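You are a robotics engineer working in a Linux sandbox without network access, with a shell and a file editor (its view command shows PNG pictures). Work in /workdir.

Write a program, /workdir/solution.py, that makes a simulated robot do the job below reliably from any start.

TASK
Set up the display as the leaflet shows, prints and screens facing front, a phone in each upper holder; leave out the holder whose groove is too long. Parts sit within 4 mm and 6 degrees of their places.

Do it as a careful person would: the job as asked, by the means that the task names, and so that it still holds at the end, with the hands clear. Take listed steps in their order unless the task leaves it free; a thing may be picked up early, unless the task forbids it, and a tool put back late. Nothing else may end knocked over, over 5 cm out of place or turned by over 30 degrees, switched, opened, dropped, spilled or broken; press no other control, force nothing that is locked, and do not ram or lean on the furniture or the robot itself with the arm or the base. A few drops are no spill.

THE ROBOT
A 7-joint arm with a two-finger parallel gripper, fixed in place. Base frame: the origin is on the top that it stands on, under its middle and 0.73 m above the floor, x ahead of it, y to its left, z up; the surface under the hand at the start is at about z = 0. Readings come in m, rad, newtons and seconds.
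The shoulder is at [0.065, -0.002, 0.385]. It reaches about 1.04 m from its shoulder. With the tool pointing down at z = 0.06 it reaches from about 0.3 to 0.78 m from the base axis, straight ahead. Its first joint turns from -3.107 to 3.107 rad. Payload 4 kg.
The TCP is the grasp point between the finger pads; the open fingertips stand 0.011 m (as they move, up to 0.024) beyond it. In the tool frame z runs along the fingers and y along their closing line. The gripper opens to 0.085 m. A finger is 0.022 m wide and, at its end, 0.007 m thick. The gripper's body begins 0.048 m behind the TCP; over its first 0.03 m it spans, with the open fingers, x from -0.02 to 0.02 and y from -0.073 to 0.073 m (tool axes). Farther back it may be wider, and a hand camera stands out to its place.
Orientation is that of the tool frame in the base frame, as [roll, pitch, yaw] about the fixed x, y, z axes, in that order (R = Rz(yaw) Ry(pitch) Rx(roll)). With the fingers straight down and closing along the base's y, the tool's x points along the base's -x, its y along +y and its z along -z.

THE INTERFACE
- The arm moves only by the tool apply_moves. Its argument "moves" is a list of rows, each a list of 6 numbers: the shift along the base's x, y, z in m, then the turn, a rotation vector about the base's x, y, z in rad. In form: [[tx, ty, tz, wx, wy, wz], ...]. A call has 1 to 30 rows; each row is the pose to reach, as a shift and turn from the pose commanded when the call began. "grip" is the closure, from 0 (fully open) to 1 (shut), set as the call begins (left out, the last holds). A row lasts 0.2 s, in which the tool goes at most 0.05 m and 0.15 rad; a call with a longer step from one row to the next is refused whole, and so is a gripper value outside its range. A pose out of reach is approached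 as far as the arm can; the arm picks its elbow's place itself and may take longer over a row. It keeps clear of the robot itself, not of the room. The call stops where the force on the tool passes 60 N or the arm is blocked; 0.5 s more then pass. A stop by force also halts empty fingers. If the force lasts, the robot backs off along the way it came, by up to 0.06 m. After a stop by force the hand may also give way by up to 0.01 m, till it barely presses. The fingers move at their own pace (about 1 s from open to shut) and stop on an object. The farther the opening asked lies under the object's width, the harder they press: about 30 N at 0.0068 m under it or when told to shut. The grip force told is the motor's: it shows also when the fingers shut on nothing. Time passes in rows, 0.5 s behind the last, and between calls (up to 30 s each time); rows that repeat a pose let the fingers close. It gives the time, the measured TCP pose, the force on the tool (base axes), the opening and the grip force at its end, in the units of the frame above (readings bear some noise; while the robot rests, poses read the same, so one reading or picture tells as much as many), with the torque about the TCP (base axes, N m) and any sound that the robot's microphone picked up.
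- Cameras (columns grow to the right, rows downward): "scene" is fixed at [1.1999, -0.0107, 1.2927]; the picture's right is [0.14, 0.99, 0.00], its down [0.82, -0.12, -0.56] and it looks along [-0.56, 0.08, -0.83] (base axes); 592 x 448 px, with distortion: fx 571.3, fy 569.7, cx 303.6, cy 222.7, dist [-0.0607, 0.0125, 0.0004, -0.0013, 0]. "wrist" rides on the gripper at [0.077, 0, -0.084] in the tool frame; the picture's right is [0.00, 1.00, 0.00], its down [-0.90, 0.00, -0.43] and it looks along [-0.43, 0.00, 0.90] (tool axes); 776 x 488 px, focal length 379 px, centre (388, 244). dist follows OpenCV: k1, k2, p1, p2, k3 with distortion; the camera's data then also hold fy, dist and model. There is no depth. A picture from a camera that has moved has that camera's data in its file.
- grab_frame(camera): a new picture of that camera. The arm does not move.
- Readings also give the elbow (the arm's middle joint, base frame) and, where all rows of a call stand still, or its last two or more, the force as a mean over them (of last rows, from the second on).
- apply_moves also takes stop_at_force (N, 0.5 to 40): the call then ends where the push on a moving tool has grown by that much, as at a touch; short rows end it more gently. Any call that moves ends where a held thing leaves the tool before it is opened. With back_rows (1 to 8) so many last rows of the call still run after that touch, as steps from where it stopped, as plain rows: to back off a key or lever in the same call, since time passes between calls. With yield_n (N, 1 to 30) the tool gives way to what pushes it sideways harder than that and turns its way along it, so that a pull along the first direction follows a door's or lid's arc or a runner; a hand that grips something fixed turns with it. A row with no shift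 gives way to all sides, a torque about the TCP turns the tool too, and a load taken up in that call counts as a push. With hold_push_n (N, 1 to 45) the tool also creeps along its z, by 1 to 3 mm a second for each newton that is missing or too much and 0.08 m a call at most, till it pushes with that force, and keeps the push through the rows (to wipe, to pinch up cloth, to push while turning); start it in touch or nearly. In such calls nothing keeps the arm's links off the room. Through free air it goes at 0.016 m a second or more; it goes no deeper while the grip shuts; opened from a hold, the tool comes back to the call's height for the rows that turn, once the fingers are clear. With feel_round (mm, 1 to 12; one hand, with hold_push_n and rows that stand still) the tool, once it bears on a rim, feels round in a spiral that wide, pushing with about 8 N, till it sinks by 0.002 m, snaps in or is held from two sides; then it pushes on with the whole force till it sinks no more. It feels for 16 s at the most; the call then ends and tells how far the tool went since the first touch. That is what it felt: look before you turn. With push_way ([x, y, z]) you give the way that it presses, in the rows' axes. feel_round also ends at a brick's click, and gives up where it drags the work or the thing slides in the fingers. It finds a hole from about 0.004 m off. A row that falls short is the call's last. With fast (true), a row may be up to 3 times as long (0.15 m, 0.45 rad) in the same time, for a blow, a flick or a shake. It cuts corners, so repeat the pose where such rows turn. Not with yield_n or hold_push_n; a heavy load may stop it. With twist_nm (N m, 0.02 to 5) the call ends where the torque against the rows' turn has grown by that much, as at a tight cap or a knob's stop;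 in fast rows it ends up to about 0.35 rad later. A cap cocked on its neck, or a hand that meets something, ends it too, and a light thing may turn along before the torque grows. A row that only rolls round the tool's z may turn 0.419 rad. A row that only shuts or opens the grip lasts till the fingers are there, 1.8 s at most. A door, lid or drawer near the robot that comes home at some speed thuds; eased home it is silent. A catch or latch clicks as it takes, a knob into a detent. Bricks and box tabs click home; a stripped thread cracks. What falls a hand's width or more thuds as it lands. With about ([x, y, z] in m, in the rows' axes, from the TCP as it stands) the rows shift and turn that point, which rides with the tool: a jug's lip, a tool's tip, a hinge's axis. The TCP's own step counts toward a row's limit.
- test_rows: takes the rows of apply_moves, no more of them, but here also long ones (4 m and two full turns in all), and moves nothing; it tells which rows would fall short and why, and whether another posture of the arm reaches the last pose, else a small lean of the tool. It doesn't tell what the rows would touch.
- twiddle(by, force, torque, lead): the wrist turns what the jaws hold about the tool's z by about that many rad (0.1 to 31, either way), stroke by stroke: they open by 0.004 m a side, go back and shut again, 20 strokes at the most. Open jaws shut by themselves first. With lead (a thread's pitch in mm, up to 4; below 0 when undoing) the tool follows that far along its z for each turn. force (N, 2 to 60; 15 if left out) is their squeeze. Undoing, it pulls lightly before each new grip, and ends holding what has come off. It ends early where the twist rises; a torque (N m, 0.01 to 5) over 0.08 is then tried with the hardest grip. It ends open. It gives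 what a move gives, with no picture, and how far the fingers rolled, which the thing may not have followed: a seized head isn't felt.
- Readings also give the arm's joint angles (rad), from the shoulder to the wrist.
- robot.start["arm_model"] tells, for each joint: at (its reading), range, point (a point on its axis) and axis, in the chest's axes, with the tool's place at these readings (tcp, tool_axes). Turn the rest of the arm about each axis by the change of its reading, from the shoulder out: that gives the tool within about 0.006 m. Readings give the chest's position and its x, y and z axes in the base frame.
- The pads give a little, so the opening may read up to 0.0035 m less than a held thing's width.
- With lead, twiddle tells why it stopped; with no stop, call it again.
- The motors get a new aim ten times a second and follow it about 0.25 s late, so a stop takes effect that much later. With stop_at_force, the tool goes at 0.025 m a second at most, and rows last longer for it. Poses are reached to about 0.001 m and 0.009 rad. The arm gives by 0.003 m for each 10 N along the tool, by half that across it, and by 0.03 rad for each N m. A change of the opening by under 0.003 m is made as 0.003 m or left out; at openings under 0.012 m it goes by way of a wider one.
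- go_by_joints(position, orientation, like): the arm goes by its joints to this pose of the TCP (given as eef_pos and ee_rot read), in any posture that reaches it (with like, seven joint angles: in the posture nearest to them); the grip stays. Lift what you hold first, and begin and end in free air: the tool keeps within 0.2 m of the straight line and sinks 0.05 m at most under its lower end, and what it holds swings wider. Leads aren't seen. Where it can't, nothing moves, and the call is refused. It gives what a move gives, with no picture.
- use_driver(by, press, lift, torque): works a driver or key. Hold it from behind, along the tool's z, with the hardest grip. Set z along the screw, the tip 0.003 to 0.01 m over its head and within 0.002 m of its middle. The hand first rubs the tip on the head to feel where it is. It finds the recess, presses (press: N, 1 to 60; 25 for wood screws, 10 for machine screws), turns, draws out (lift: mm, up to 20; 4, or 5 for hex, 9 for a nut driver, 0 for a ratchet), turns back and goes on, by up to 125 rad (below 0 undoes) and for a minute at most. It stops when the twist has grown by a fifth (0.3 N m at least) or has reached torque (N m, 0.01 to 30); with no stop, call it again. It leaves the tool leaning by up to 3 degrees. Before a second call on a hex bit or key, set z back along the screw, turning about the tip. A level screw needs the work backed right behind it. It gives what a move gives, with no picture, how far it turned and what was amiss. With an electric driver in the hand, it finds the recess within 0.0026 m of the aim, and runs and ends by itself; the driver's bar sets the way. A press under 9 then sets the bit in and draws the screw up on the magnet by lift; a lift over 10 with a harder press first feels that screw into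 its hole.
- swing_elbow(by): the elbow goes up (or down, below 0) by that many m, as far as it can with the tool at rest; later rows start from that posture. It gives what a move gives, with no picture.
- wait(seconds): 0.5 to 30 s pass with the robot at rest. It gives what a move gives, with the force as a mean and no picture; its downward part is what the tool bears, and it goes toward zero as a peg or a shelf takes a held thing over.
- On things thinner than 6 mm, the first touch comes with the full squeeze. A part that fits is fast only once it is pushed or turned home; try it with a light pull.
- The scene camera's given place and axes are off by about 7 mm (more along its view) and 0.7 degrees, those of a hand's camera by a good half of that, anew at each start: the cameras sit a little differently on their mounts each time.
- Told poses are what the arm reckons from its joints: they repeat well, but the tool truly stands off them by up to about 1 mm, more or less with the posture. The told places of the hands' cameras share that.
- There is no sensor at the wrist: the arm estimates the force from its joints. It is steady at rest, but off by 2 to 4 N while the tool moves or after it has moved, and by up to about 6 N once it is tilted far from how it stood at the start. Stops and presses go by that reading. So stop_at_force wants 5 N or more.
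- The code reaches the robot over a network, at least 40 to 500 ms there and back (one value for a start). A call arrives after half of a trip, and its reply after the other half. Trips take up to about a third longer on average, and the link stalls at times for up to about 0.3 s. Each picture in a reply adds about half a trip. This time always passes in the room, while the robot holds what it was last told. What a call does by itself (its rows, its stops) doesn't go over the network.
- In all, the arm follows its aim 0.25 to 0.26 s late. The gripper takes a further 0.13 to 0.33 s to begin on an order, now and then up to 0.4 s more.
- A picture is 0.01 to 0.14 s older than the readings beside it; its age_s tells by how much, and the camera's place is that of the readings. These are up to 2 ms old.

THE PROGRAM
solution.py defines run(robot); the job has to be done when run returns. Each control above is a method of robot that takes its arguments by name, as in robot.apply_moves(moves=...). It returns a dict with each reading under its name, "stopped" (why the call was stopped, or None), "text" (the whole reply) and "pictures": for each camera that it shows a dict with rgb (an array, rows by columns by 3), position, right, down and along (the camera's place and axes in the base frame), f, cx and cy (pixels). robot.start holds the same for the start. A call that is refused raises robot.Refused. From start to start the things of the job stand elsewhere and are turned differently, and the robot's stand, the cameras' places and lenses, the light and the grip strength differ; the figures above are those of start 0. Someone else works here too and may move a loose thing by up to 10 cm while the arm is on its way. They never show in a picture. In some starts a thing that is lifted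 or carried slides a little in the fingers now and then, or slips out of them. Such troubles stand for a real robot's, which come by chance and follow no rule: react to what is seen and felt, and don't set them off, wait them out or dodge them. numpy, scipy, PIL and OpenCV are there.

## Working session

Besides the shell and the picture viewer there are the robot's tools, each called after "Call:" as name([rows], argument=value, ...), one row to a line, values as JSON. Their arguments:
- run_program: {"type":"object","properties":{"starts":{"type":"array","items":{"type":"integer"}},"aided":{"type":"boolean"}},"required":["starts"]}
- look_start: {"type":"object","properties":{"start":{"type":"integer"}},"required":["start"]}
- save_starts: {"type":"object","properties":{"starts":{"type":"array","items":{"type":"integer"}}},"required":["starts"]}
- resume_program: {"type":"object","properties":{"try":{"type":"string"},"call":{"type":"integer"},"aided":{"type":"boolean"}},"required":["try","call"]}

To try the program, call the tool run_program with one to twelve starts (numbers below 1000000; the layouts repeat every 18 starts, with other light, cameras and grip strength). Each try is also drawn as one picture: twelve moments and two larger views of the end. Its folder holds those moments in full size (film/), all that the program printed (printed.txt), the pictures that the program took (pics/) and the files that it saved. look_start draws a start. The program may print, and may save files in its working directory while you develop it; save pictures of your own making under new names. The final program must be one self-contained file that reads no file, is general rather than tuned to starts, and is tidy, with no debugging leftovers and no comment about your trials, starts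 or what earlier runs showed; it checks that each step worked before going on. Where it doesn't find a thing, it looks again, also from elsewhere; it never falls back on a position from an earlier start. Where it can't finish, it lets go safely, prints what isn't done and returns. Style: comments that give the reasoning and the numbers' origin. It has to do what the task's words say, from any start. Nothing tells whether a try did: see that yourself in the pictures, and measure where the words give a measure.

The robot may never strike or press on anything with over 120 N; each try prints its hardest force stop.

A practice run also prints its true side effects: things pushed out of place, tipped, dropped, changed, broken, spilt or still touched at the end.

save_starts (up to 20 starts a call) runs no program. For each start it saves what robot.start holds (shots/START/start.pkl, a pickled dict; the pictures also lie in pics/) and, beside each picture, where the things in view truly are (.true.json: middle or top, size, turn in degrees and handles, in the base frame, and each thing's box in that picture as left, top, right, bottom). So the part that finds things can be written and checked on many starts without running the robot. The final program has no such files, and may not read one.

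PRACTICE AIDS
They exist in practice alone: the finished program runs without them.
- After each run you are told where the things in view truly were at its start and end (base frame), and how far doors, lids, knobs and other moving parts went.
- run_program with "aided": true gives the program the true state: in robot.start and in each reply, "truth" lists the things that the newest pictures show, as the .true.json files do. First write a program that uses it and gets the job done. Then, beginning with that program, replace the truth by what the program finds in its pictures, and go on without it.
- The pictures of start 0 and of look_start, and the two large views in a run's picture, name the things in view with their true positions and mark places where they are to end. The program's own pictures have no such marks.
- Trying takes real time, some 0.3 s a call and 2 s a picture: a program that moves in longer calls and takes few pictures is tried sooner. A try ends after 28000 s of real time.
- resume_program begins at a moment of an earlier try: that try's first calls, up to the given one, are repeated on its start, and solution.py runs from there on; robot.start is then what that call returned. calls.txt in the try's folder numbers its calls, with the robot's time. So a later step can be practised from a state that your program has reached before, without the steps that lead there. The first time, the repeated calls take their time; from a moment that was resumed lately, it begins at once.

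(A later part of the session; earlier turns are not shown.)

Call:
run_program(starts=[200,201,202,203,204,205,206,207,208,209,210,211])

```text
start 200: the program ran to its end; ended at 681 s after 336 calls; force stops 0; side effects: none; picture: runs/058_start200/film.png
truly, at the start (base frame, m): display riser middle [0.489, -0.048, 0.057], turned 135.0 degrees; display riser middle [0.448, -0.007, 0.057], turned 135.0 degrees; display shelf middle [0.64, -0.057, 0.029], turned -135.0 degrees; green sign middle [0.537, 0.038, 0.062], turned 135.0 degrees; dummy phone middle [0.129, 0.291, 0.085], turned 135.0 degrees; yellow phone holder middle [0.232, 0.345, 0.033], turned -125.0 degrees; yellow name tile middle [0.661, 0.106, 0.027], turned 135.0 degrees; dummy phone middle [0.047, 0.373, 0.085], turned 135.0 degrees; purple phone holder middle [0.244, 0.492, 0.033], turned 45.0 degrees; purple name tile middle [0.608, 0.159, 0.027], turned 135.0 degrees; white phone holder middle [0.307, 0.428, 0.033], turned 45.0 degrees; white name tile middle [0.619, 0.063, 0.027], turned 135.0 degrees; red phone holder middle [0.098, 0.465, 0.032], turned -20.0 degrees; red name tile middle [0.566, 0.116, 0.027], turned 135.0 degrees; display plinth middle [0.365, 0.189, 0.021], turned 135.0 degrees; display ware board middle [0.38, 0.203, 0.021], turned 135.0 degrees
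truly, at the end (base frame, m): display riser middle [0.416, 0.049, 0.061], turned 135.0 degrees; display riser middle [0.225, 0.239, 0.061], turned 135.0 degrees; display shelf middle [0.321, 0.144, 0.112], turned 135.0 degrees; green sign middle [0.321, 0.144, 0.165], turned 135.0 degrees; dummy phone middle [0.363, 0.065, 0.179], turned 135.0 degrees; yellow phone holder middle [0.373, 0.075, 0.125], turned 45.0 degrees; yellow name tile middle [0.414, 0.117, 0.114], turned 135.0 degrees; dummy phone middle [0.241, 0.184, 0.179], turned 136.0 degrees; purple phone holder middle [0.252, 0.195, 0.125], turned 46.0 degrees; purple name tile middle [0.293, 0.237, 0.114], turned 135.0 degrees; white phone holder middle [0.443, 0.182, 0.048], turned 45.0 degrees; white name tile middle [0.485, 0.223, 0.037], turned 135.0 degrees; red phone holder middle [0.358, 0.266, 0.047], turned 45.0 degrees; red name tile middle [0.4, 0.308, 0.037], turned 135.0 degrees; display plinth middle [0.366, 0.189, 0.021], turned 135.0 degrees; display ware board middle [0.38, 0.203, 0.021], turned 135.0 degrees
The display is set up.

start 201: the program ran to its end; ended at 680 s after 362 calls; force stops 0; side effects: none; picture: runs/058_start201/film.png
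truly, at the start (base frame, m): display riser middle [0.383, -0.013, 0.057], turned 135.0 degrees; display riser middle [0.342, 0.028, 0.057], turned 135.0 degrees; display shelf middle [0.564, -0.069, 0.029], turned 37.0 degrees; green sign middle [0.431, 0.074, 0.062], turned 135.0 degrees; dummy phone middle [0.022, 0.327, 0.085], turned 135.0 degrees; yellow phone holder middle [0.124, 0.385, 0.033], turned 45.0 degrees; yellow name tile middle [0.555, 0.141, 0.027], turned 135.0 degrees; dummy phone middle [-0.059, 0.408, 0.085], turned 135.0 degrees; purple phone holder middle [0.138, 0.527, 0.033], turned 45.0 degrees; purple name tile middle [0.502, 0.194, 0.027], turned 135.0 degrees; white phone holder middle [0.201, 0.463, 0.033], turned 45.0 degrees; white name tile middle [0.513, 0.098, 0.027], turned 135.0 degrees; red phone holder middle [-0.009, 0.495, 0.032], turned 139.0 degrees; red name tile middle [0.46, 0.152, 0.027], turned 135.0 degrees; long yellow phone holder middle [0.072, 0.588, 0.033], turned 45.0 degrees; display plinth middle [0.259, 0.224, 0.021], turned 135.0 degrees
truly, at the end (base frame, m): display riser middle [0.326, 0.1, 0.061], turned 135.0 degrees; display shelf middle [0.23, 0.196, 0.112], turned 135.0 degrees; green sign middle [0.23, 0.196, 0.165], turned 135.0 degrees; dummy phone middle [0.272, 0.118, 0.179], turned 136.0 degrees; yellow phone holder middle [0.283, 0.127, 0.125], turned 45.0 degrees; yellow name tile middle [0.323, 0.169, 0.114], turned 135.0 degrees; dummy phone middle [0.15, 0.236, 0.179], turned 135.0 degrees; purple phone holder middle [0.161, 0.247, 0.125], turned 45.0 degrees; purple name tile middle [0.202, 0.289, 0.114], turned 135.0 degrees; white phone holder middle [0.353, 0.233, 0.048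], turned 44.0 degrees; white name tile middle [0.394, 0.275, 0.037], turned 136.0 degrees; red phone holder middle [0.268, 0.319, 0.047], turned 45.0 degrees; red name tile middle [0.309, 0.359, 0.037], turned 135.0 degrees; display plinth middle [0.275, 0.24, 0.021], turned 135.0 degrees; display ware board middle [0.274, 0.238, 0.021], turned 135.0 degrees
The display is set up.

start 202: the program ran to its end; ended at 782 s after 349 calls; force stops 0; side effects: none; picture: runs/058_start202/film.png
truly, at the start (base frame, m): display riser middle [0.212, -0.33, 0.057], turned 90.0 degrees; display riser middle [0.212, -0.272, 0.057], turned 90.0 degrees; display shelf middle [0.339, -0.496, 0.029], turned 21.0 degrees; green sign middle [0.307, -0.303, 0.062], turned 90.0 degrees; dummy phone middle [0.197, 0.165, 0.085], turned 90.0 degrees; yellow phone holder middle [0.31, 0.135, 0.033], turned 0.0 degrees; yellow name tile middle [0.442, -0.343, 0.027], turned 90.0 degrees; dummy phone middle [0.197, 0.28, 0.085], turned 90.0 degrees; purple phone holder middle [0.391, 0.217, 0.033], turned -11.0 degrees; purple name tile middle [0.442, -0.268, 0.027], turned 90.0 degrees; white phone holder middle [0.42, 0.135, 0.033], turned 0.0 degrees; white name tile middle [0.382, -0.343, 0.027], turned 90.0 degrees; red phone holder middle [0.297, 0.316, 0.032], turned -46.0 degrees; red name tile middle [0.382, -0.268, 0.027], turned 90.0 degrees; display plinth middle [0.292, -0.075, 0.021], turned 90.0 degrees; display ware board middle [0.312, -0.075, 0.021], turned 90.0 degrees
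truly, at the end (base frame, m): display riser middle [0.23, -0.21, 0.061], turned 90.0 degrees; display riser middle [0.229, 0.06, 0.061], turned 90.0 degrees; display shelf middle [0.23, -0.076, 0.112], turned 90.0 degrees; green sign middle [0.23, -0.076, 0.165], turned 90.0 degrees; dummy phone middle [0.204, -0.161, 0.179], turned 90.0 degrees; yellow phone holder middle [0.219, -0.161, 0.125], turned 0.0 degrees; yellow name tile middle [0.277, -0.16, 0.114], turned 90.0 degrees; dummy phone middle [0.201, 0.01, 0.179], turned 90.0 degrees; purple phone holder middle [0.217, 0.011, 0.125], turned 0.0 degrees; purple name tile middle [0.277, 0.01, 0.114], turned 90.0 degrees; white phone holder middle [0.343, -0.135, 0.048], turned 0.0 degrees; white name tile middle [0.401, -0.135, 0.037], turned 90.0 degrees; red phone holder middle [0.342, -0.015, 0.047], turned 0.0 degrees; red name tile middle [0.401, -0.015, 0.037], turned 90.0 degrees; display plinth middle [0.292, -0.075, 0.021], turned 90.0 degrees; display ware board middle [0.312, -0.075, 0.021], turned 90.0 degrees
The display is set up.

start 203: the program ran to its end; ended at 644 s after 336 calls; force stops 0; side effects: none; picture: runs/058_start203/film.png
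truly, at the start (base frame, m): display riser middle [0.212, -0.28, 0.057], turned 90.0 degrees; display riser middle [0.212, -0.222, 0.057], turned 90.0 degrees; display shelf middle [0.312, -0.393, 0.029], turned 180.0 degrees; green sign middle [0.307, -0.253, 0.062], turned 90.0 degrees; dummy phone middle [0.197, 0.215, 0.085], turned 90.0 degrees; yellow phone holder middle [0.31, 0.185, 0.033], turned 0.0 degrees; yellow name tile middle [0.442, -0.293, 0.027], turned 90.0 degrees; dummy phone middle [0.197, 0.33, 0.085], turned 90.0 degrees; purple phone holder middle [0.42, 0.275, 0.033], turned 0.0 degrees; purple name tile middle [0.442, -0.218, 0.027], turned 90.0 degrees; white phone holder middle [0.42, 0.185, 0.033], turned 0.0 degrees; white name tile middle [0.382, -0.293, 0.027], turned 90.0 degrees; red phone holder middle [0.304, 0.376, 0.032], turned -92.0 degrees; red name tile middle [0.382, -0.218, 0.027], turned 90.0 degrees; display plinth middle [0.292, -0.025, 0.021], turned 90.0 degrees; display ware board middle [0.312, -0.025, 0.021], turned 90.0 degrees
truly, at the end (base frame, m): display riser middle [0.229, -0.16, 0.061], turned 90.0 degrees; display riser middle [0.23, 0.11, 0.061], turned 90.0 degrees; display shelf middle [0.23, -0.024, 0.112], turned 90.0 degrees; green sign middle [0.23, -0.024, 0.165], turned 90.0 degrees; dummy phone middle [0.202, -0.11, 0.179], turned 90.0 degrees; yellow phone holder middle [0.217, -0.109, 0.125], turned -1.0 degrees; yellow name tile middle [0.276, -0.109, 0.114], turned 90.0 degrees; dummy phone middle [0.202, 0.061, 0.179], turned 89.0 degrees; purple phone holder middle [0.217, 0.062, 0.125], turned -1.0 degrees; purple name tile middle [0.276, 0.06, 0.114], turned 90.0 degrees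; white phone holder middle [0.343, -0.086, 0.048], turned 0.0 degrees; white name tile middle [0.4, -0.085, 0.037], turned 90.0 degrees; red phone holder middle [0.342, 0.036, 0.047], turned -1.0 degrees; red name tile middle [0.401, 0.035, 0.037], turned 90.0 degrees; display plinth middle [0.292, -0.025, 0.021], turned 90.0 degrees; display ware board middle [0.312, -0.025, 0.021], turned 90.0 degrees
The display is set up.

start 204: the program ran to its end; ended at 775 s after 342 calls; force stops 0; side effects: none; picture: runs/058_start204/film.png
truly, at the start (base frame, m): display riser middle [0.454, -0.013, 0.057], turned 135.0 degrees; display riser middle [0.413, 0.028, 0.057], turned 135.0 degrees; display shelf middle [0.605, -0.022, 0.029], turned -135.0 degrees; green sign middle [0.502, 0.074, 0.062], turned 135.0 degrees; dummy phone middle [0.093, 0.327, 0.085], turned 135.0 degrees; yellow phone holder middle [0.194, 0.385, 0.033], turned 45.0 degrees; yellow name tile middle [0.626, 0.141, 0.027], turned 135.0 degrees; dummy phone middle [0.012, 0.408, 0.085], turned 135.0 degrees; purple phone holder middle [0.208, 0.527, 0.033], turned 45.0 degrees; purple name tile middle [0.573, 0.194, 0.027], turned 135.0 degrees; white phone holder middle [0.272, 0.463, 0.033], turned 45.0 degrees; white name tile middle [0.583, 0.099, 0.027], turned 135.0 degrees; red phone holder middle [0.067, 0.513, 0.032], turned 45.0 degrees; red name tile middle [0.53, 0.152, 0.027], turned 135.0 degrees; display leaflet middle [0.366, -0.252, 0.133], turned 130.0 degrees
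truly, at the end (base frame, m): display riser middle [0.381, 0.084, 0.061], turned 135.0 degrees; display riser middle [0.19, 0.275, 0.061], turned 135.0 degrees; display shelf middle [0.286, 0.18, 0.112], turned 135.0 degrees; green sign middle [0.286, 0.18, 0.165], turned 135.0 degrees; dummy phone middle [0.328, 0.101, 0.179], turned 135.0 degrees; yellow phone holder middle [0.338, 0.111, 0.125], turned 45.0 degrees; yellow name tile middle [0.379, 0.153, 0.114], turned 135.0 degrees; dummy phone middle [0.205, 0.219, 0.179], turned 135.0 degrees; purple phone holder middle [0.216, 0.23, 0.125], turned 45.0 degrees; purple name tile middle [0.259, 0.272, 0.114], turned 135.0 degrees; white phone holder middle [0.409, 0.218, 0.048], turned 45.0 degrees; white name tile middle [0.449, 0.259, 0.037], turned 135.0 degrees; red phone holder middle [0.323, 0.302, 0.047], turned 44.0 degrees; red name tile middle [0.365, 0.344, 0.037], turned 135.0 degrees; display plinth middle [0.33, 0.225, 0.021], turned 135.0 degrees; display ware board middle [0.344, 0.238, 0.021], turned 135.0 degrees
The display is set up.

start 205: the program ran to its end; ended at 650 s after 344 calls; force stops 0; side effects: none; picture: runs/058_start205/film.png
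truly, at the start (base frame, m): display riser middle [0.454, -0.013, 0.057], turned 135.0 degrees; display riser middle [0.413, 0.028, 0.057], turned 135.0 degrees; display shelf middle [0.605, -0.022, 0.029], turned -135.0 degrees; green sign middle [0.502, 0.074, 0.062], turned 135.0 degrees; dummy phone middle [0.093, 0.327, 0.085], turned 135.0 degrees; yellow phone holder middle [0.194, 0.385, 0.033], turned 45.0 degrees; yellow name tile middle [0.626, 0.141, 0.027], turned 135.0 degrees; dummy phone middle [0.012, 0.408, 0.085], turned 135.0 degrees; purple phone holder middle [0.204, 0.504, 0.033], turned -128.0 degrees; purple name tile middle [0.573, 0.194, 0.027], turned 135.0 degrees; white phone holder middle [0.272, 0.463, 0.033], turned 45.0 degrees; white name tile middle [0.583, 0.099, 0.027], turned 135.0 degrees; red phone holder middle [0.072, 0.495, 0.032], turned 31.0 degrees; red name tile middle [0.53, 0.152, 0.027], turned 135.0 degrees; display plinth middle [0.33, 0.224, 0.021], turned 135.0 degrees; display ware board middle [0.344, 0.238, 0.021], turned 135.0 degrees
truly, at the end (base frame, m): display riser middle [0.381, 0.084, 0.061], turned 135.0 degrees; display shelf middle [0.285, 0.18, 0.112], turned 135.0 degrees; green sign middle [0.285, 0.18, 0.165], turned 135.0 degrees; dummy phone middle [0.327, 0.101, 0.179], turned 135.0 degrees; yellow phone holder middle [0.337, 0.111, 0.125], turned 45.0 degrees; yellow name tile middle [0.378, 0.152, 0.114], turned 135.0 degrees; dummy phone middle [0.205, 0.22, 0.179], turned 134.0 degrees; purple phone holder middle [0.217, 0.231, 0.125], turned 44.0 degrees; purple name tile middle [0.258, 0.273, 0.114], turned 135.0 degrees; white phone holder middle [0.408, 0.217, 0.048],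 turned 45.0 degrees; white name tile middle [0.449, 0.258, 0.037], turned 135.0 degrees; red phone holder middle [0.323, 0.301, 0.047], turned 45.0 degrees; red name tile middle [0.364, 0.343, 0.037], turned 135.0 degrees; display plinth middle [0.33, 0.224, 0.021], turned 135.0 degrees; display ware board middle [0.344, 0.238, 0.021], turned 135.0 degrees
The display is set up.

start 206: the program ran to its end; ended at 806 s after 392 calls; force stops 0; side effects: none; picture: runs/058_start206/film.png
truly, at the start (base frame, m): display riser middle [0.454, -0.013, 0.057], turned 135.0 degrees; display riser middle [0.413, 0.028, 0.057], turned 135.0 degrees; display shelf middle [0.628, -0.044, 0.029], turned 43.0 degrees; green sign middle [0.502, 0.074, 0.062], turned 135.0 degrees; dummy phone middle [0.093, 0.327, 0.085], turned 135.0 degrees; yellow phone holder middle [0.194, 0.385, 0.033], turned 45.0 degrees; yellow name tile middle [0.626, 0.141, 0.027], turned 135.0 degrees; dummy phone middle [0.012, 0.408, 0.085], turned 135.0 degrees; purple phone holder middle [0.208, 0.527, 0.033], turned 45.0 degrees; purple name tile middle [0.573, 0.194, 0.027], turned 135.0 degrees; white phone holder middle [0.272, 0.463, 0.033], turned 45.0 degrees; white name tile middle [0.583, 0.099, 0.027], turned 135.0 degrees; red phone holder middle [0.067, 0.513, 0.032], turned 45.0 degrees; red name tile middle [0.53, 0.152, 0.027], turned 135.0 degrees; long yellow phone holder middle [0.142, 0.588, 0.033], turned 45.0 degrees; display plinth middle [0.33, 0.224, 0.021], turned 135.0 degrees
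truly, at the end (base frame, m): display riser middle [0.381, 0.084, 0.061], turned 135.0 degrees; display riser middle [0.19, 0.276, 0.061], turned 135.0 degrees; display shelf middle [0.285, 0.181, 0.112], turned 135.0 degrees; green sign middle [0.286, 0.181, 0.165], turned 135.0 degrees; dummy phone middle [0.328, 0.101, 0.179], turned 137.0 degrees; yellow phone holder middle [0.337, 0.112, 0.125], turned 46.0 degrees; yellow name tile middle [0.378, 0.153, 0.114], turned 135.0 degrees; dummy phone middle [0.205, 0.22, 0.179], turned 135.0 degrees; purple phone holder middle [0.216, 0.232, 0.125], turned 45.0 degrees; purple name tile middle [0.258, 0.273, 0.114], turned 135.0 degrees; white phone holder middle [0.409, 0.218, 0.048], turned 44.0 degrees; white name tile middle [0.45, 0.259, 0.037], turned 135.0 degrees; red phone holder middle [0.323, 0.302, 0.047], turned 44.0 degrees; red name tile middle [0.364, 0.344, 0.037], turned 135.0 degrees; display plinth middle [0.33, 0.225, 0.021], turned 135.0 degrees; display ware board middle [0.344, 0.238, 0.021], turned 135.0 degrees
red holder: it slipped out of the fingers
The display is set up.

start 207: the program ran to its end; ended at 1015 s after 478 calls; force stops 0; side effects: none; picture: runs/058_start207/film.png
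truly, at the start (base frame, m): display riser middle [0.212, -0.38, 0.057], turned 90.0 degrees; display riser middle [0.212, -0.322, 0.057], turned 90.0 degrees; display shelf middle [0.357, -0.55, 0.029], turned 169.0 degrees; green sign middle [0.307, -0.353, 0.062], turned 90.0 degrees; dummy phone middle [0.197, 0.115, 0.085], turned 90.0 degrees; yellow phone holder middle [0.31, 0.085, 0.033], turned 0.0 degrees; yellow name tile middle [0.442, -0.393, 0.027], turned 90.0 degrees; dummy phone middle [0.197, 0.23, 0.085], turned 90.0 degrees; purple phone holder middle [0.388, 0.179, 0.033], turned 102.0 degrees; purple name tile middle [0.442, -0.318, 0.027], turned 90.0 degrees; white phone holder middle [0.42, 0.085, 0.033], turned 0.0 degrees; white name tile middle [0.382, -0.393, 0.027], turned 90.0 degrees; red phone holder middle [0.31, 0.265, 0.032], turned 0.0 degrees; red name tile middle [0.382, -0.318, 0.027], turned 90.0 degrees; display plinth middle [0.292, -0.125, 0.021], turned 90.0 degrees; display ware board middle [0.312, -0.125, 0.021], turned 90.0 degrees
truly, at the end (base frame, m): display riser middle [0.229, -0.26, 0.061], turned 90.0 degrees; display riser middle [0.229, 0.01, 0.061], turned 90.0 degrees; display shelf middle [0.23, -0.126, 0.112], turned 90.0 degrees; green sign middle [0.23, -0.126, 0.165], turned 90.0 degrees; dummy phone middle [0.203, -0.211, 0.179], turned 90.0 degrees; yellow phone holder middle [0.218, -0.211, 0.125], turned 0.0 degrees; yellow name tile middle [0.276, -0.211, 0.114], turned 90.0 degrees; dummy phone middle [0.202, -0.04, 0.179], turned 90.0 degrees; purple phone holder middle [0.217, -0.04, 0.125], turned 0.0 degrees; purple name tile middle [0.276, -0.04, 0.114], turned 90.0 degrees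; white phone holder middle [0.343, -0.185, 0.048], turned 0.0 degrees; white name tile middle [0.4, -0.185, 0.037], turned 90.0 degrees; red phone holder middle [0.341, -0.065, 0.047], turned -1.0 degrees; red name tile middle [0.4, -0.065, 0.037], turned 90.0 degrees; display plinth middle [0.292, -0.125, 0.021], turned 90.0 degrees; display ware board middle [0.312, -0.125, 0.021], turned 90.0 degrees
riser: it slipped out of the fingers
The display is set up.

start 208: the program ran to its end; ended at 731 s after 343 calls; force stops 0; side effects: none; picture: runs/058_start208/film.png
truly, at the start (base frame, m): display riser middle [0.383, 0.058, 0.057], turned 135.0 degrees; display riser middle [0.342, 0.099, 0.057], turned 135.0 degrees; display shelf middle [0.534, 0.049, 0.029], turned -135.0 degrees; green sign middle [0.431, 0.144, 0.062], turned 135.0 degrees; dummy phone middle [0.022, 0.397, 0.085], turned 135.0 degrees; yellow phone holder middle [0.124, 0.456, 0.033], turned 45.0 degrees; yellow name tile middle [0.555, 0.212, 0.027], turned 135.0 degrees; dummy phone middle [-0.059, 0.479, 0.085], turned 135.0 degrees; purple phone holder middle [0.138, 0.598, 0.033], turned 45.0 degrees; purple name tile middle [0.502, 0.265, 0.027], turned 135.0 degrees; white phone holder middle [0.194, 0.529, 0.033], turned 152.0 degrees; white name tile middle [0.513, 0.169, 0.027], turned 135.0 degrees; red phone holder middle [-0.004, 0.583, 0.032], turned 45.0 degrees; red name tile middle [0.46, 0.222, 0.027], turned 135.0 degrees; display plinth middle [0.259, 0.295, 0.021], turned 135.0 degrees; display ware board middle [0.274, 0.309, 0.021], turned 135.0 degrees
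truly, at the end (base frame, m): display riser middle [0.311, 0.155, 0.061], turned 135.0 degrees; display riser middle [0.119, 0.346, 0.061], turned 135.0 degrees; display shelf middle [0.215, 0.251, 0.112], turned 135.0 degrees; green sign middle [0.215, 0.252, 0.165], turned 135.0 degrees; dummy phone middle [0.256, 0.173, 0.179], turned 135.0 degrees; yellow phone holder middle [0.266, 0.182, 0.125], turned 45.0 degrees; yellow name tile middle [0.308, 0.224, 0.114], turned 135.0 degrees; dummy phone middle [0.134, 0.291, 0.179], turned 135.0 degrees; purple phone holder middle [0.144, 0.302, 0.125], turned 45.0 degrees; purple name tile middle [0.188, 0.344, 0.114], turned 135.0 degrees; white phone holder middle [0.337, 0.289, 0.048], turned 45.0 degrees; white name tile middle [0.379, 0.33, 0.037], turned 135.0 degrees; red phone holder middle [0.252, 0.374, 0.047], turned 44.0 degrees; red name tile middle [0.294, 0.415, 0.037], turned 135.0 degrees; display plinth middle [0.26, 0.295, 0.021], turned 135.0 degrees; display ware board middle [0.274, 0.309, 0.021], turned 135.0 degrees
The display is set up.

start 209: the program ran to its end; ended at 872 s after 377 calls; force stops 0; side effects: none; picture: runs/058_start209/film.png
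truly, at the start (base frame, m): display riser middle [0.362, -0.38, 0.057], turned 90.0 degrees; display riser middle [0.362, -0.322, 0.057], turned 90.0 degrees; display shelf middle [0.462, -0.493, 0.029], turned -180.0 degrees; green sign middle [0.457, -0.353, 0.062], turned 90.0 degrees; dummy phone middle [0.347, 0.115, 0.085], turned 90.0 degrees; yellow phone holder middle [0.443, 0.1, 0.033], turned 91.0 degrees; yellow name tile middle [0.592, -0.393, 0.027], turned 90.0 degrees; dummy phone middle [0.347, 0.23, 0.085], turned 90.0 degrees; purple phone holder middle [0.57, 0.175, 0.033], turned 0.0 degrees; purple name tile middle [0.592, -0.318, 0.027], turned 90.0 degrees; white phone holder middle [0.541, 0.08, 0.033], turned -77.0 degrees; white name tile middle [0.532, -0.393, 0.027], turned 90.0 degrees; red phone holder middle [0.45, 0.247, 0.032], turned 13.0 degrees; red name tile middle [0.532, -0.318, 0.027], turned 90.0 degrees; display leaflet middle [0.15, -0.492, 0.133], turned 89.0 degrees; display plinth middle [0.442, -0.125, 0.021], turned 90.0 degrees
truly, at the end (base frame, m): display riser middle [0.379, -0.26, 0.061], turned 90.0 degrees; display shelf middle [0.379, -0.126, 0.112], turned 90.0 degrees; green sign middle [0.379, -0.126, 0.165], turned 90.0 degrees; dummy phone middle [0.352, -0.21, 0.179], turned 90.0 degrees; yellow phone holder middle [0.367, -0.211, 0.125], turned -1.0 degrees; yellow name tile middle [0.425, -0.21, 0.114], turned 90.0 degrees; dummy phone middle [0.349, -0.042, 0.179], turned 91.0 degrees; purple phone holder middle [0.364, -0.04, 0.125], turned 1.0 degrees; purple name tile middle [0.425, -0.041, 0.114], turned 90.0 degrees; white phone holder middle [0.492, -0.184, 0.048], turned -1.0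 degrees; white name tile middle [0.551, -0.185, 0.037], turned 90.0 degrees; red phone holder middle [0.492, -0.065, 0.047], turned -1.0 degrees; red name tile middle [0.551, -0.064, 0.037], turned 90.0 degrees; display plinth middle [0.442, -0.125, 0.021], turned 90.0 degrees; display ware board middle [0.462, -0.125, 0.021], turned 90.0 degrees
The display is set up.

start 210: the program ran to its end; ended at 739 s after 354 calls; force stops 0; side effects: none; picture: runs/058_start210/film.png
truly, at the start (base frame, m): display riser middle [0.419, -0.048, 0.057], turned 135.0 degrees; display riser middle [0.378, -0.007, 0.057], turned 135.0 degrees; display shelf middle [0.624, -0.09, 0.029], turned -130.0 degrees; green sign middle [0.467, 0.038, 0.062], turned 135.0 degrees; dummy phone middle [0.058, 0.291, 0.085], turned 135.0 degrees; yellow phone holder middle [0.159, 0.35, 0.033], turned 45.0 degrees; yellow name tile middle [0.59, 0.106, 0.027], turned 135.0 degrees; dummy phone middle [-0.023, 0.373, 0.085], turned 135.0 degrees; purple phone holder middle [0.173, 0.492, 0.033], turned 45.0 degrees; purple name tile middle [0.537, 0.159, 0.027], turned 135.0 degrees; white phone holder middle [0.237, 0.428, 0.033], turned 45.0 degrees; white name tile middle [0.548, 0.063, 0.027], turned 135.0 degrees; red phone holder middle [0.045, 0.472, 0.032], turned -37.0 degrees; red name tile middle [0.495, 0.116, 0.027], turned 135.0 degrees; display plinth middle [0.295, 0.189, 0.021], turned 135.0 degrees; display ware board middle [0.309, 0.203, 0.021], turned 135.0 degrees
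truly, at the end (base frame, m): display riser middle [0.364, 0.068, 0.061], turned 134.0 degrees; display riser middle [0.175, 0.26, 0.061], turned 135.0 degrees; display shelf middle [0.27, 0.164, 0.112], turned 134.0 degrees; green sign middle [0.27, 0.165, 0.165], turned 134.0 degrees; dummy phone middle [0.309, 0.084, 0.179], turned 135.0 degrees; yellow phone holder middle [0.32, 0.094, 0.125], turned 45.0 degrees; yellow name tile middle [0.362, 0.136, 0.114], turned 135.0 degrees; dummy phone middle [0.191, 0.205, 0.179], turned 135.0 degrees; purple phone holder middle [0.201, 0.217, 0.125], turned 45.0 degrees; purple name tile middle [0.243, 0.257, 0.114], turned 135.0 degrees; white phone holder middle [0.392, 0.201, 0.048], turned 44.0 degrees; white name tile middle [0.434, 0.242, 0.037], turned 135.0 degrees; red phone holder middle [0.307, 0.286, 0.047], turned 44.0 degrees; red name tile middle [0.349, 0.327, 0.037], turned 135.0 degrees; display plinth middle [0.314, 0.208, 0.021], turned 135.0 degrees; display ware board middle [0.309, 0.203, 0.021], turned 135.0 degrees
The display is set up.

start 211: the program ran to its end; ended at 629 s after 344 calls; force stops 0; side effects: none; picture: runs/058_start211/film.png
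truly, at the start (base frame, m): display riser middle [0.454, -0.013, 0.057], turned 135.0 degrees; display riser middle [0.413, 0.028, 0.057], turned 135.0 degrees; display shelf middle [0.605, -0.022, 0.029], turned -135.0 degrees; green sign middle [0.502, 0.074, 0.062], turned 135.0 degrees; dummy phone middle [0.093, 0.327, 0.085], turned 135.0 degrees; yellow phone holder middle [0.194, 0.385, 0.033], turned 45.0 degrees; yellow name tile middle [0.626, 0.141, 0.027], turned 135.0 degrees; dummy phone middle [0.012, 0.408, 0.085], turned 135.0 degrees; purple phone holder middle [0.209, 0.527, 0.033], turned 45.0 degrees; purple name tile middle [0.573, 0.194, 0.027], turned 135.0 degrees; white phone holder middle [0.272, 0.463, 0.033], turned 45.0 degrees; white name tile middle [0.583, 0.098, 0.027], turned 135.0 degrees; red phone holder middle [0.07, 0.508, 0.032], turned 173.0 degrees; red name tile middle [0.53, 0.151, 0.027], turned 135.0 degrees; display plinth middle [0.33, 0.224, 0.021], turned 135.0 degrees; display ware board middle [0.344, 0.238, 0.021], turned 135.0 degrees
truly, at the end (base frame, m): display riser middle [0.382, 0.084, 0.061], turned 135.0 degrees; display riser middle [0.19, 0.275, 0.061], turned 135.0 degrees; display shelf middle [0.286, 0.18, 0.112], turned 135.0 degrees; green sign middle [0.286, 0.181, 0.165], turned 135.0 degrees; dummy phone middle [0.328, 0.1, 0.179], turned 135.0 degrees; yellow phone holder middle [0.339, 0.11, 0.125], turned 45.0 degrees; yellow name tile middle [0.38, 0.153, 0.114], turned 135.0 degrees; dummy phone middle [0.206, 0.219, 0.179], turned 135.0 degrees; purple phone holder middle [0.217, 0.23, 0.125], turned 45.0 degrees; purple name tile middle [0.259, 0.273, 0.114], turned 135.0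 degrees; white phone holder middle [0.408, 0.218, 0.048], turned 44.0 degrees; white name tile middle [0.449, 0.259, 0.037], turned 135.0 degrees; red phone holder middle [0.323, 0.302, 0.047], turned 45.0 degrees; red name tile middle [0.365, 0.344, 0.037], turned 135.0 degrees; display plinth middle [0.331, 0.225, 0.021], turned 135.0 degrees; display ware board middle [0.344, 0.238, 0.021], turned 135.0 degrees
The display is set up.
```

```bash
cd /workdir; md5sum solution.py; wc -l solution.py; ls runs | tail -20
```

```text
ed1ffdcffceafa966f69041a51935828  solution.py
1834 solution.py
057_start169
057_start170
057_start171
057_start172
057_start173
057_start174
057_start175
057_start176
058_start200
058_start201
058_start202
058_start203
058_start204
058_start205
058_start206
058_start207
058_start208
058_start209
058_start210
058_start211
```

View /workdir/runs/058_start209/film.png

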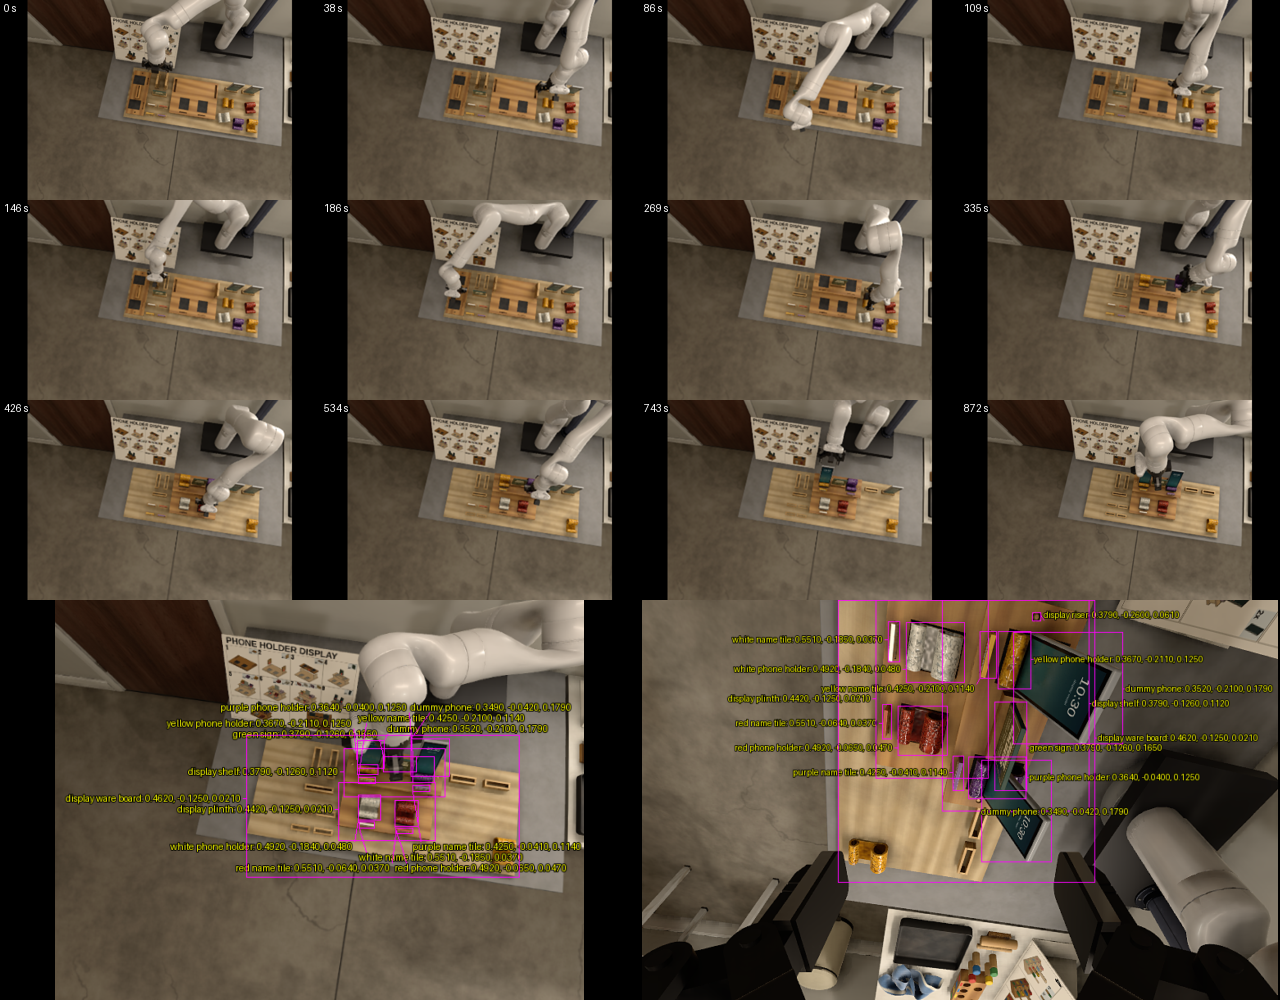

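Call:
run_program(starts=[212,213,214,215,216,217], aided=false)

```text
start 212: the program ran to its end; ended at 674 s after 370 calls; force stops 0; side effects: none; picture: runs/059_start212/film.png
truly, at the start (base frame, m): display riser middle [0.383, -0.013, 0.057], turned 135.0 degrees; display riser middle [0.342, 0.028, 0.057], turned 135.0 degrees; display shelf middle [0.534, -0.022, 0.029], turned -135.0 degrees; green sign middle [0.431, 0.074, 0.062], turned 135.0 degrees; dummy phone middle [0.023, 0.327, 0.085], turned 135.0 degrees; yellow phone holder middle [0.113, 0.396, 0.033], turned 160.0 degrees; yellow name tile middle [0.555, 0.141, 0.027], turned 135.0 degrees; dummy phone middle [-0.059, 0.408, 0.085], turned 135.0 degrees; purple phone holder middle [0.138, 0.527, 0.033], turned 45.0 degrees; purple name tile middle [0.502, 0.194, 0.027], turned 135.0 degrees; white phone holder middle [0.201, 0.463, 0.033], turned 45.0 degrees; white name tile middle [0.513, 0.098, 0.027], turned 135.0 degrees; red phone holder middle [-0.004, 0.513, 0.032], turned 45.0 degrees; red name tile middle [0.46, 0.151, 0.027], turned 135.0 degrees; display plinth middle [0.26, 0.224, 0.021], turned 135.0 degrees
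truly, at the end (base frame, m): display riser middle [0.326, 0.1, 0.061], turned 135.0 degrees; display riser middle [0.135, 0.291, 0.061], turned 135.0 degrees; display shelf middle [0.231, 0.195, 0.112], turned 135.0 degrees; green sign middle [0.231, 0.196, 0.165], turned 135.0 degrees; dummy phone middle [0.272, 0.117, 0.179], turned 136.0 degrees; yellow phone holder middle [0.283, 0.126, 0.125], turned 46.0 degrees; yellow name tile middle [0.324, 0.168, 0.114], turned 135.0 degrees; dummy phone middle [0.15, 0.235, 0.179], turned 135.0 degrees; purple phone holder middle [0.162, 0.245, 0.125], turned 45.0 degrees; purple name tile middle [0.203, 0.288, 0.114], turned 135.0 degrees; white phone holder middle [0.353, 0.233, 0.048], turned 45.0 degrees; white name tile middle [0.394, 0.275, 0.037], turned 135.0 degrees; red phone holder middle [0.268, 0.318, 0.047], turned 45.0 degrees; red name tile middle [0.309, 0.359, 0.037], turned 135.0 degrees; display plinth middle [0.275, 0.24, 0.021], turned 135.0 degrees; display ware board middle [0.274, 0.238, 0.021], turned 135.0 degrees
sign: it slid in the fingers
The display is set up.

start 213: the program ran to its end; ended at 707 s after 354 calls; force stops 0; side effects: none; picture: runs/059_start213/film.png
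truly, at the start (base frame, m): display riser middle [0.212, -0.28, 0.057], turned 90.0 degrees; display riser middle [0.212, -0.222, 0.057], turned 90.0 degrees; display shelf middle [0.362, -0.472, 0.028], turned -180.0 degrees; green sign middle [0.307, -0.253, 0.062], turned 90.0 degrees; dummy phone middle [0.197, 0.215, 0.085], turned 90.0 degrees; yellow phone holder middle [0.297, 0.199, 0.033], turned -119.0 degrees; yellow name tile middle [0.442, -0.293, 0.027], turned 90.0 degrees; dummy phone middle [0.197, 0.33, 0.085], turned 90.0 degrees; purple phone holder middle [0.42, 0.275, 0.033], turned 0.0 degrees; purple name tile middle [0.442, -0.218, 0.027], turned 90.0 degrees; white phone holder middle [0.42, 0.185, 0.033], turned 0.0 degrees; white name tile middle [0.382, -0.293, 0.027], turned 90.0 degrees; red phone holder middle [0.31, 0.365, 0.032], turned 0.0 degrees; red name tile middle [0.382, -0.218, 0.027], turned 90.0 degrees; display leaflet middle [-0.002, -0.397, 0.133], turned 84.0 degrees
truly, at the end (base frame, m): display riser middle [0.228, -0.16, 0.061], turned 90.0 degrees; display riser middle [0.228, 0.11, 0.061], turned 90.0 degrees; display shelf middle [0.228, -0.026, 0.112], turned 90.0 degrees; green sign middle [0.229, -0.025, 0.165], turned 90.0 degrees; dummy phone middle [0.2, -0.111, 0.179], turned 91.0 degrees; yellow phone holder middle [0.215, -0.111, 0.125], turned 1.0 degrees; yellow name tile middle [0.275, -0.11, 0.114], turned 90.0 degrees; dummy phone middle [0.2, 0.06, 0.179], turned 89.0 degrees; purple phone holder middle [0.216, 0.059, 0.125], turned -1.0 degrees; purple name tile middle [0.275, 0.06, 0.114], turned 90.0 degrees; white phone holder middle [0.343, -0.085, 0.048], turned 0.0 degrees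; white name tile middle [0.4, -0.085, 0.037], turned 90.0 degrees; red phone holder middle [0.341, 0.035, 0.047], turned 0.0 degrees; red name tile middle [0.4, 0.035, 0.037], turned 91.0 degrees; display plinth middle [0.292, -0.025, 0.021], turned 90.0 degrees; display ware board middle [0.312, -0.025, 0.021], turned 90.0 degrees
The display is set up.

start 214: the program ran to its end; ended at 645 s after 343 calls; force stops 0; side effects: none; picture: runs/059_start214/film.png
truly, at the start (base frame, m): display riser middle [0.383, -0.013, 0.057], turned 135.0 degrees; display riser middle [0.342, 0.028, 0.057], turned 135.0 degrees; display shelf middle [0.607, -0.036, 0.029], turned 53.0 degrees; green sign middle [0.431, 0.074, 0.062], turned 135.0 degrees; dummy phone middle [0.022, 0.327, 0.085], turned 135.0 degrees; yellow phone holder middle [0.113, 0.395, 0.033], turned -148.0 degrees; yellow name tile middle [0.555, 0.141, 0.027], turned 135.0 degrees; dummy phone middle [-0.059, 0.408, 0.085], turned 135.0 degrees; purple phone holder middle [0.138, 0.527, 0.033], turned 45.0 degrees; purple name tile middle [0.502, 0.194, 0.027], turned 135.0 degrees; white phone holder middle [0.201, 0.463, 0.033], turned 45.0 degrees; white name tile middle [0.513, 0.098, 0.027], turned 135.0 degrees; red phone holder middle [-0.004, 0.513, 0.032], turned 45.0 degrees; red name tile middle [0.46, 0.152, 0.027], turned 135.0 degrees; display plinth middle [0.259, 0.224, 0.021], turned 135.0 degrees; display ware board middle [0.274, 0.238, 0.021], turned 135.0 degrees
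truly, at the end (base frame, m): display riser middle [0.326, 0.1, 0.061], turned 135.0 degrees; display shelf middle [0.231, 0.197, 0.112], turned 135.0 degrees; green sign middle [0.231, 0.197, 0.165], turned 135.0 degrees; dummy phone middle [0.272, 0.118, 0.179], turned 135.0 degrees; yellow phone holder middle [0.282, 0.127, 0.125], turned 45.0 degrees; yellow name tile middle [0.323, 0.169, 0.114], turned 134.0 degrees; dummy phone middle [0.151, 0.238, 0.179], turned 134.0 degrees; purple phone holder middle [0.162, 0.249, 0.125], turned 44.0 degrees; purple name tile middle [0.204, 0.29, 0.114], turned 135.0 degrees; white phone holder middle [0.353, 0.233, 0.048], turned 44.0 degrees; white name tile middle [0.394, 0.275, 0.037], turned 135.0 degrees; red phone holder middle [0.268, 0.318, 0.047], turned 44.0 degrees; red name tile middle [0.309, 0.36, 0.037], turned 135.0 degrees; display plinth middle [0.275, 0.241, 0.021], turned 135.0 degrees; display ware board middle [0.274, 0.239, 0.021], turned 135.0 degrees
The display is set up.

start 215: the program ran to its end; ended at 765 s after 359 calls; force stops 0; side effects: none; picture: runs/059_start215/film.png
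truly, at the start (base frame, m): display riser middle [0.212, -0.38, 0.057], turned 90.0 degrees; display riser middle [0.212, -0.322, 0.057], turned 90.0 degrees; display shelf middle [0.312, -0.493, 0.029], turned 180.0 degrees; green sign middle [0.307, -0.353, 0.062], turned 90.0 degrees; dummy phone middle [0.197, 0.115, 0.085], turned 90.0 degrees; yellow phone holder middle [0.31, 0.085, 0.033], turned 0.0 degrees; yellow name tile middle [0.442, -0.393, 0.027], turned 90.0 degrees; dummy phone middle [0.197, 0.23, 0.085], turned 90.0 degrees; purple phone holder middle [0.42, 0.175, 0.033], turned 0.0 degrees; purple name tile middle [0.442, -0.318, 0.027], turned 90.0 degrees; white phone holder middle [0.42, 0.085, 0.033], turned 0.0 degrees; white name tile middle [0.382, -0.393, 0.027], turned 90.0 degrees; red phone holder middle [0.31, 0.265, 0.032], turned 0.0 degrees; red name tile middle [0.382, -0.318, 0.027], turned 90.0 degrees; display plinth middle [0.292, -0.125, 0.021], turned 90.0 degrees; display ware board middle [0.312, -0.125, 0.021], turned 90.0 degrees
truly, at the end (base frame, m): display riser middle [0.229, -0.26, 0.061], turned 90.0 degrees; display shelf middle [0.23, -0.125, 0.112], turned 90.0 degrees; green sign middle [0.23, -0.125, 0.165], turned 90.0 degrees; dummy phone middle [0.203, -0.21, 0.179], turned 90.0 degrees; yellow phone holder middle [0.217, -0.211, 0.125], turned 0.0 degrees; yellow name tile middle [0.276, -0.21, 0.114], turned 90.0 degrees; dummy phone middle [0.201, -0.039, 0.179], turned 90.0 degrees; purple phone holder middle [0.217, -0.039, 0.125], turned 0.0 degrees; purple name tile middle [0.276, -0.04, 0.114], turned 90.0 degrees; white phone holder middle [0.343, -0.185, 0.048], turned 0.0 degrees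; white name tile middle [0.401, -0.185, 0.037], turned 90.0 degrees; red phone holder middle [0.341, -0.064, 0.047], turned 0.0 degrees; red name tile middle [0.401, -0.065, 0.037], turned 90.0 degrees; display plinth middle [0.292, -0.125, 0.021], turned 90.0 degrees; display ware board middle [0.312, -0.125, 0.021], turned 90.0 degrees
The display is set up.

start 216: the program ran to its end; ended at 706 s after 365 calls; force stops 0; side effects: none; picture: runs/059_start216/film.png
truly, at the start (base frame, m): display riser middle [0.454, -0.013, 0.057], turned 135.0 degrees; display riser middle [0.413, 0.028, 0.057], turned 135.0 degrees; display shelf middle [0.605, -0.022, 0.029], turned -135.0 degrees; green sign middle [0.502, 0.074, 0.062], turned 135.0 degrees; dummy phone middle [0.093, 0.327, 0.085], turned 135.0 degrees; yellow phone holder middle [0.194, 0.385, 0.033], turned 45.0 degrees; yellow name tile middle [0.626, 0.141, 0.027], turned 135.0 degrees; dummy phone middle [0.012, 0.408, 0.085], turned 135.0 degrees; purple phone holder middle [0.208, 0.527, 0.033], turned 45.0 degrees; purple name tile middle [0.573, 0.194, 0.027], turned 135.0 degrees; white phone holder middle [0.272, 0.463, 0.033], turned 45.0 degrees; white name tile middle [0.583, 0.099, 0.027], turned 135.0 degrees; red phone holder middle [0.067, 0.513, 0.032], turned 45.0 degrees; red name tile middle [0.53, 0.152, 0.027], turned 135.0 degrees; display plinth middle [0.33, 0.224, 0.021], turned 135.0 degrees; display ware board middle [0.344, 0.238, 0.021], turned 135.0 degrees
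truly, at the end (base frame, m): display riser middle [0.381, 0.084, 0.061], turned 135.0 degrees; display riser middle [0.19, 0.275, 0.061], turned 135.0 degrees; display shelf middle [0.286, 0.18, 0.112], turned 135.0 degrees; green sign middle [0.286, 0.18, 0.165], turned 135.0 degrees; dummy phone middle [0.327, 0.102, 0.179], turned 135.0 degrees; yellow phone holder middle [0.338, 0.111, 0.125], turned 45.0 degrees; yellow name tile middle [0.38, 0.153, 0.114], turned 135.0 degrees; dummy phone middle [0.205, 0.218, 0.179], turned 139.0 degrees; purple phone holder middle [0.215, 0.23, 0.125], turned 49.0 degrees; purple name tile middle [0.259, 0.273, 0.114], turned 135.0 degrees; white phone holder middle [0.409, 0.218, 0.048], turned 45.0 degrees; white name tile middle [0.448, 0.259, 0.037], turned 135.0 degrees; red phone holder middle [0.323, 0.302, 0.047], turned 45.0 degrees; red name tile middle [0.365, 0.344, 0.037], turned 135.0 degrees; display plinth middle [0.33, 0.224, 0.021], turned 135.0 degrees; display ware board middle [0.344, 0.238, 0.021], turned 135.0 degrees
The display is set up.

start 217: the program ran to its end; ended at 751 s after 364 calls; force stops 0; side effects: none; picture: runs/059_start217/film.png
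truly, at the start (base frame, m): display riser middle [0.383, -0.013, 0.057], turned 135.0 degrees; display riser middle [0.342, 0.028, 0.057], turned 135.0 degrees; display shelf middle [0.534, -0.022, 0.029], turned -135.0 degrees; green sign middle [0.431, 0.074, 0.062], turned 135.0 degrees; dummy phone middle [0.022, 0.327, 0.085], turned 135.0 degrees; yellow phone holder middle [0.124, 0.385, 0.033], turned 45.0 degrees; yellow name tile middle [0.555, 0.141, 0.027], turned 135.0 degrees; dummy phone middle [-0.059, 0.408, 0.085], turned 135.0 degrees; purple phone holder middle [0.138, 0.527, 0.033], turned 45.0 degrees; purple name tile middle [0.502, 0.194, 0.027], turned 135.0 degrees; white phone holder middle [0.201, 0.463, 0.033], turned 45.0 degrees; white name tile middle [0.513, 0.098, 0.027], turned 135.0 degrees; red phone holder middle [-0.004, 0.513, 0.032], turned 45.0 degrees; red name tile middle [0.46, 0.152, 0.027], turned 135.0 degrees; display leaflet middle [0.31, -0.227, 0.133], turned 133.0 degrees
truly, at the end (base frame, m): display riser middle [0.329, 0.103, 0.061], turned 135.0 degrees; display riser middle [0.138, 0.294, 0.061], turned 135.0 degrees; display shelf middle [0.234, 0.198, 0.112], turned 135.0 degrees; green sign middle [0.234, 0.198, 0.165], turned 135.0 degrees; dummy phone middle [0.276, 0.119, 0.179], turned 135.0 degrees; yellow phone holder middle [0.286, 0.129, 0.125], turned 45.0 degrees; yellow name tile middle [0.327, 0.171, 0.114], turned 135.0 degrees; dummy phone middle [0.154, 0.238, 0.179], turned 135.0 degrees; purple phone holder middle [0.165, 0.249, 0.125], turned 45.0 degrees; purple name tile middle [0.207, 0.291, 0.114], turned 135.0 degrees; white phone holder middle [0.356, 0.236, 0.048],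 turned 45.0 degrees; white name tile middle [0.397, 0.277, 0.037], turned 135.0 degrees; red phone holder middle [0.271, 0.32, 0.047], turned 45.0 degrees; red name tile middle [0.312, 0.361, 0.037], turned 135.0 degrees; display plinth middle [0.278, 0.243, 0.021], turned 135.0 degrees; display ware board middle [0.274, 0.239, 0.021], turned 135.0 degrees
The display is set up.
```

```bash
cd /workdir; ls runs/059_start216 runs/059_start216/film | head -40; cat runs/059_start216/printed.txt | tail; ls dev | head -80
```

```text
runs/059_start216:
calls.txt
film
film.png
pics
printed.txt
solution.py

runs/059_start216/film:
00_0s.png
01_31s.png
02_56s.png
03_103s.png
04_131s.png
05_170s.png
06_220s.png
07_277s.png
08_343s.png
09_478s.png
10_589s.png
11_706s.png
The display is set up.
bal009.pkl
base.py
build.py
cal0.pkl
cal009.pkl
cam.py
cands.pkl
cases.pkl
cfg.py
collect.py
collect2.py
cs.py
drops.py
events.py
exp1.py
exp10.py
exp11.py
exp12.py
exp13.py
exp2.py
exp3.py
exp4.py
exp5.py
exp6.py
exp7.py
exp8.py
exp9.py
exp_close.py
exp_tiles.py
hook.py
jumps.py
lib.py
lint.py
m1.py
m2.py
m3.py
meas.py
mkdata.py
mont.py
mounts.pkl
note.py
offplan.py
offplan2.py
phones.pkl
replay.py
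sol.py
src
src_c10a
src_c10b
src_c7
src_c9
src_c9b
src_v1
src_v2
t1.py
t10.py
t11.py
t12.py
t13.py
t14.py
t15.py
t16.py
t17.py
t18.py
t19.py
t2.py
t20.py
t21.py
t22.py
t23.py
t24.py
t25.py
t26.py
t27.py
t28.py
t29.py
t3.py
t30.py
t4.py
t40.py
```

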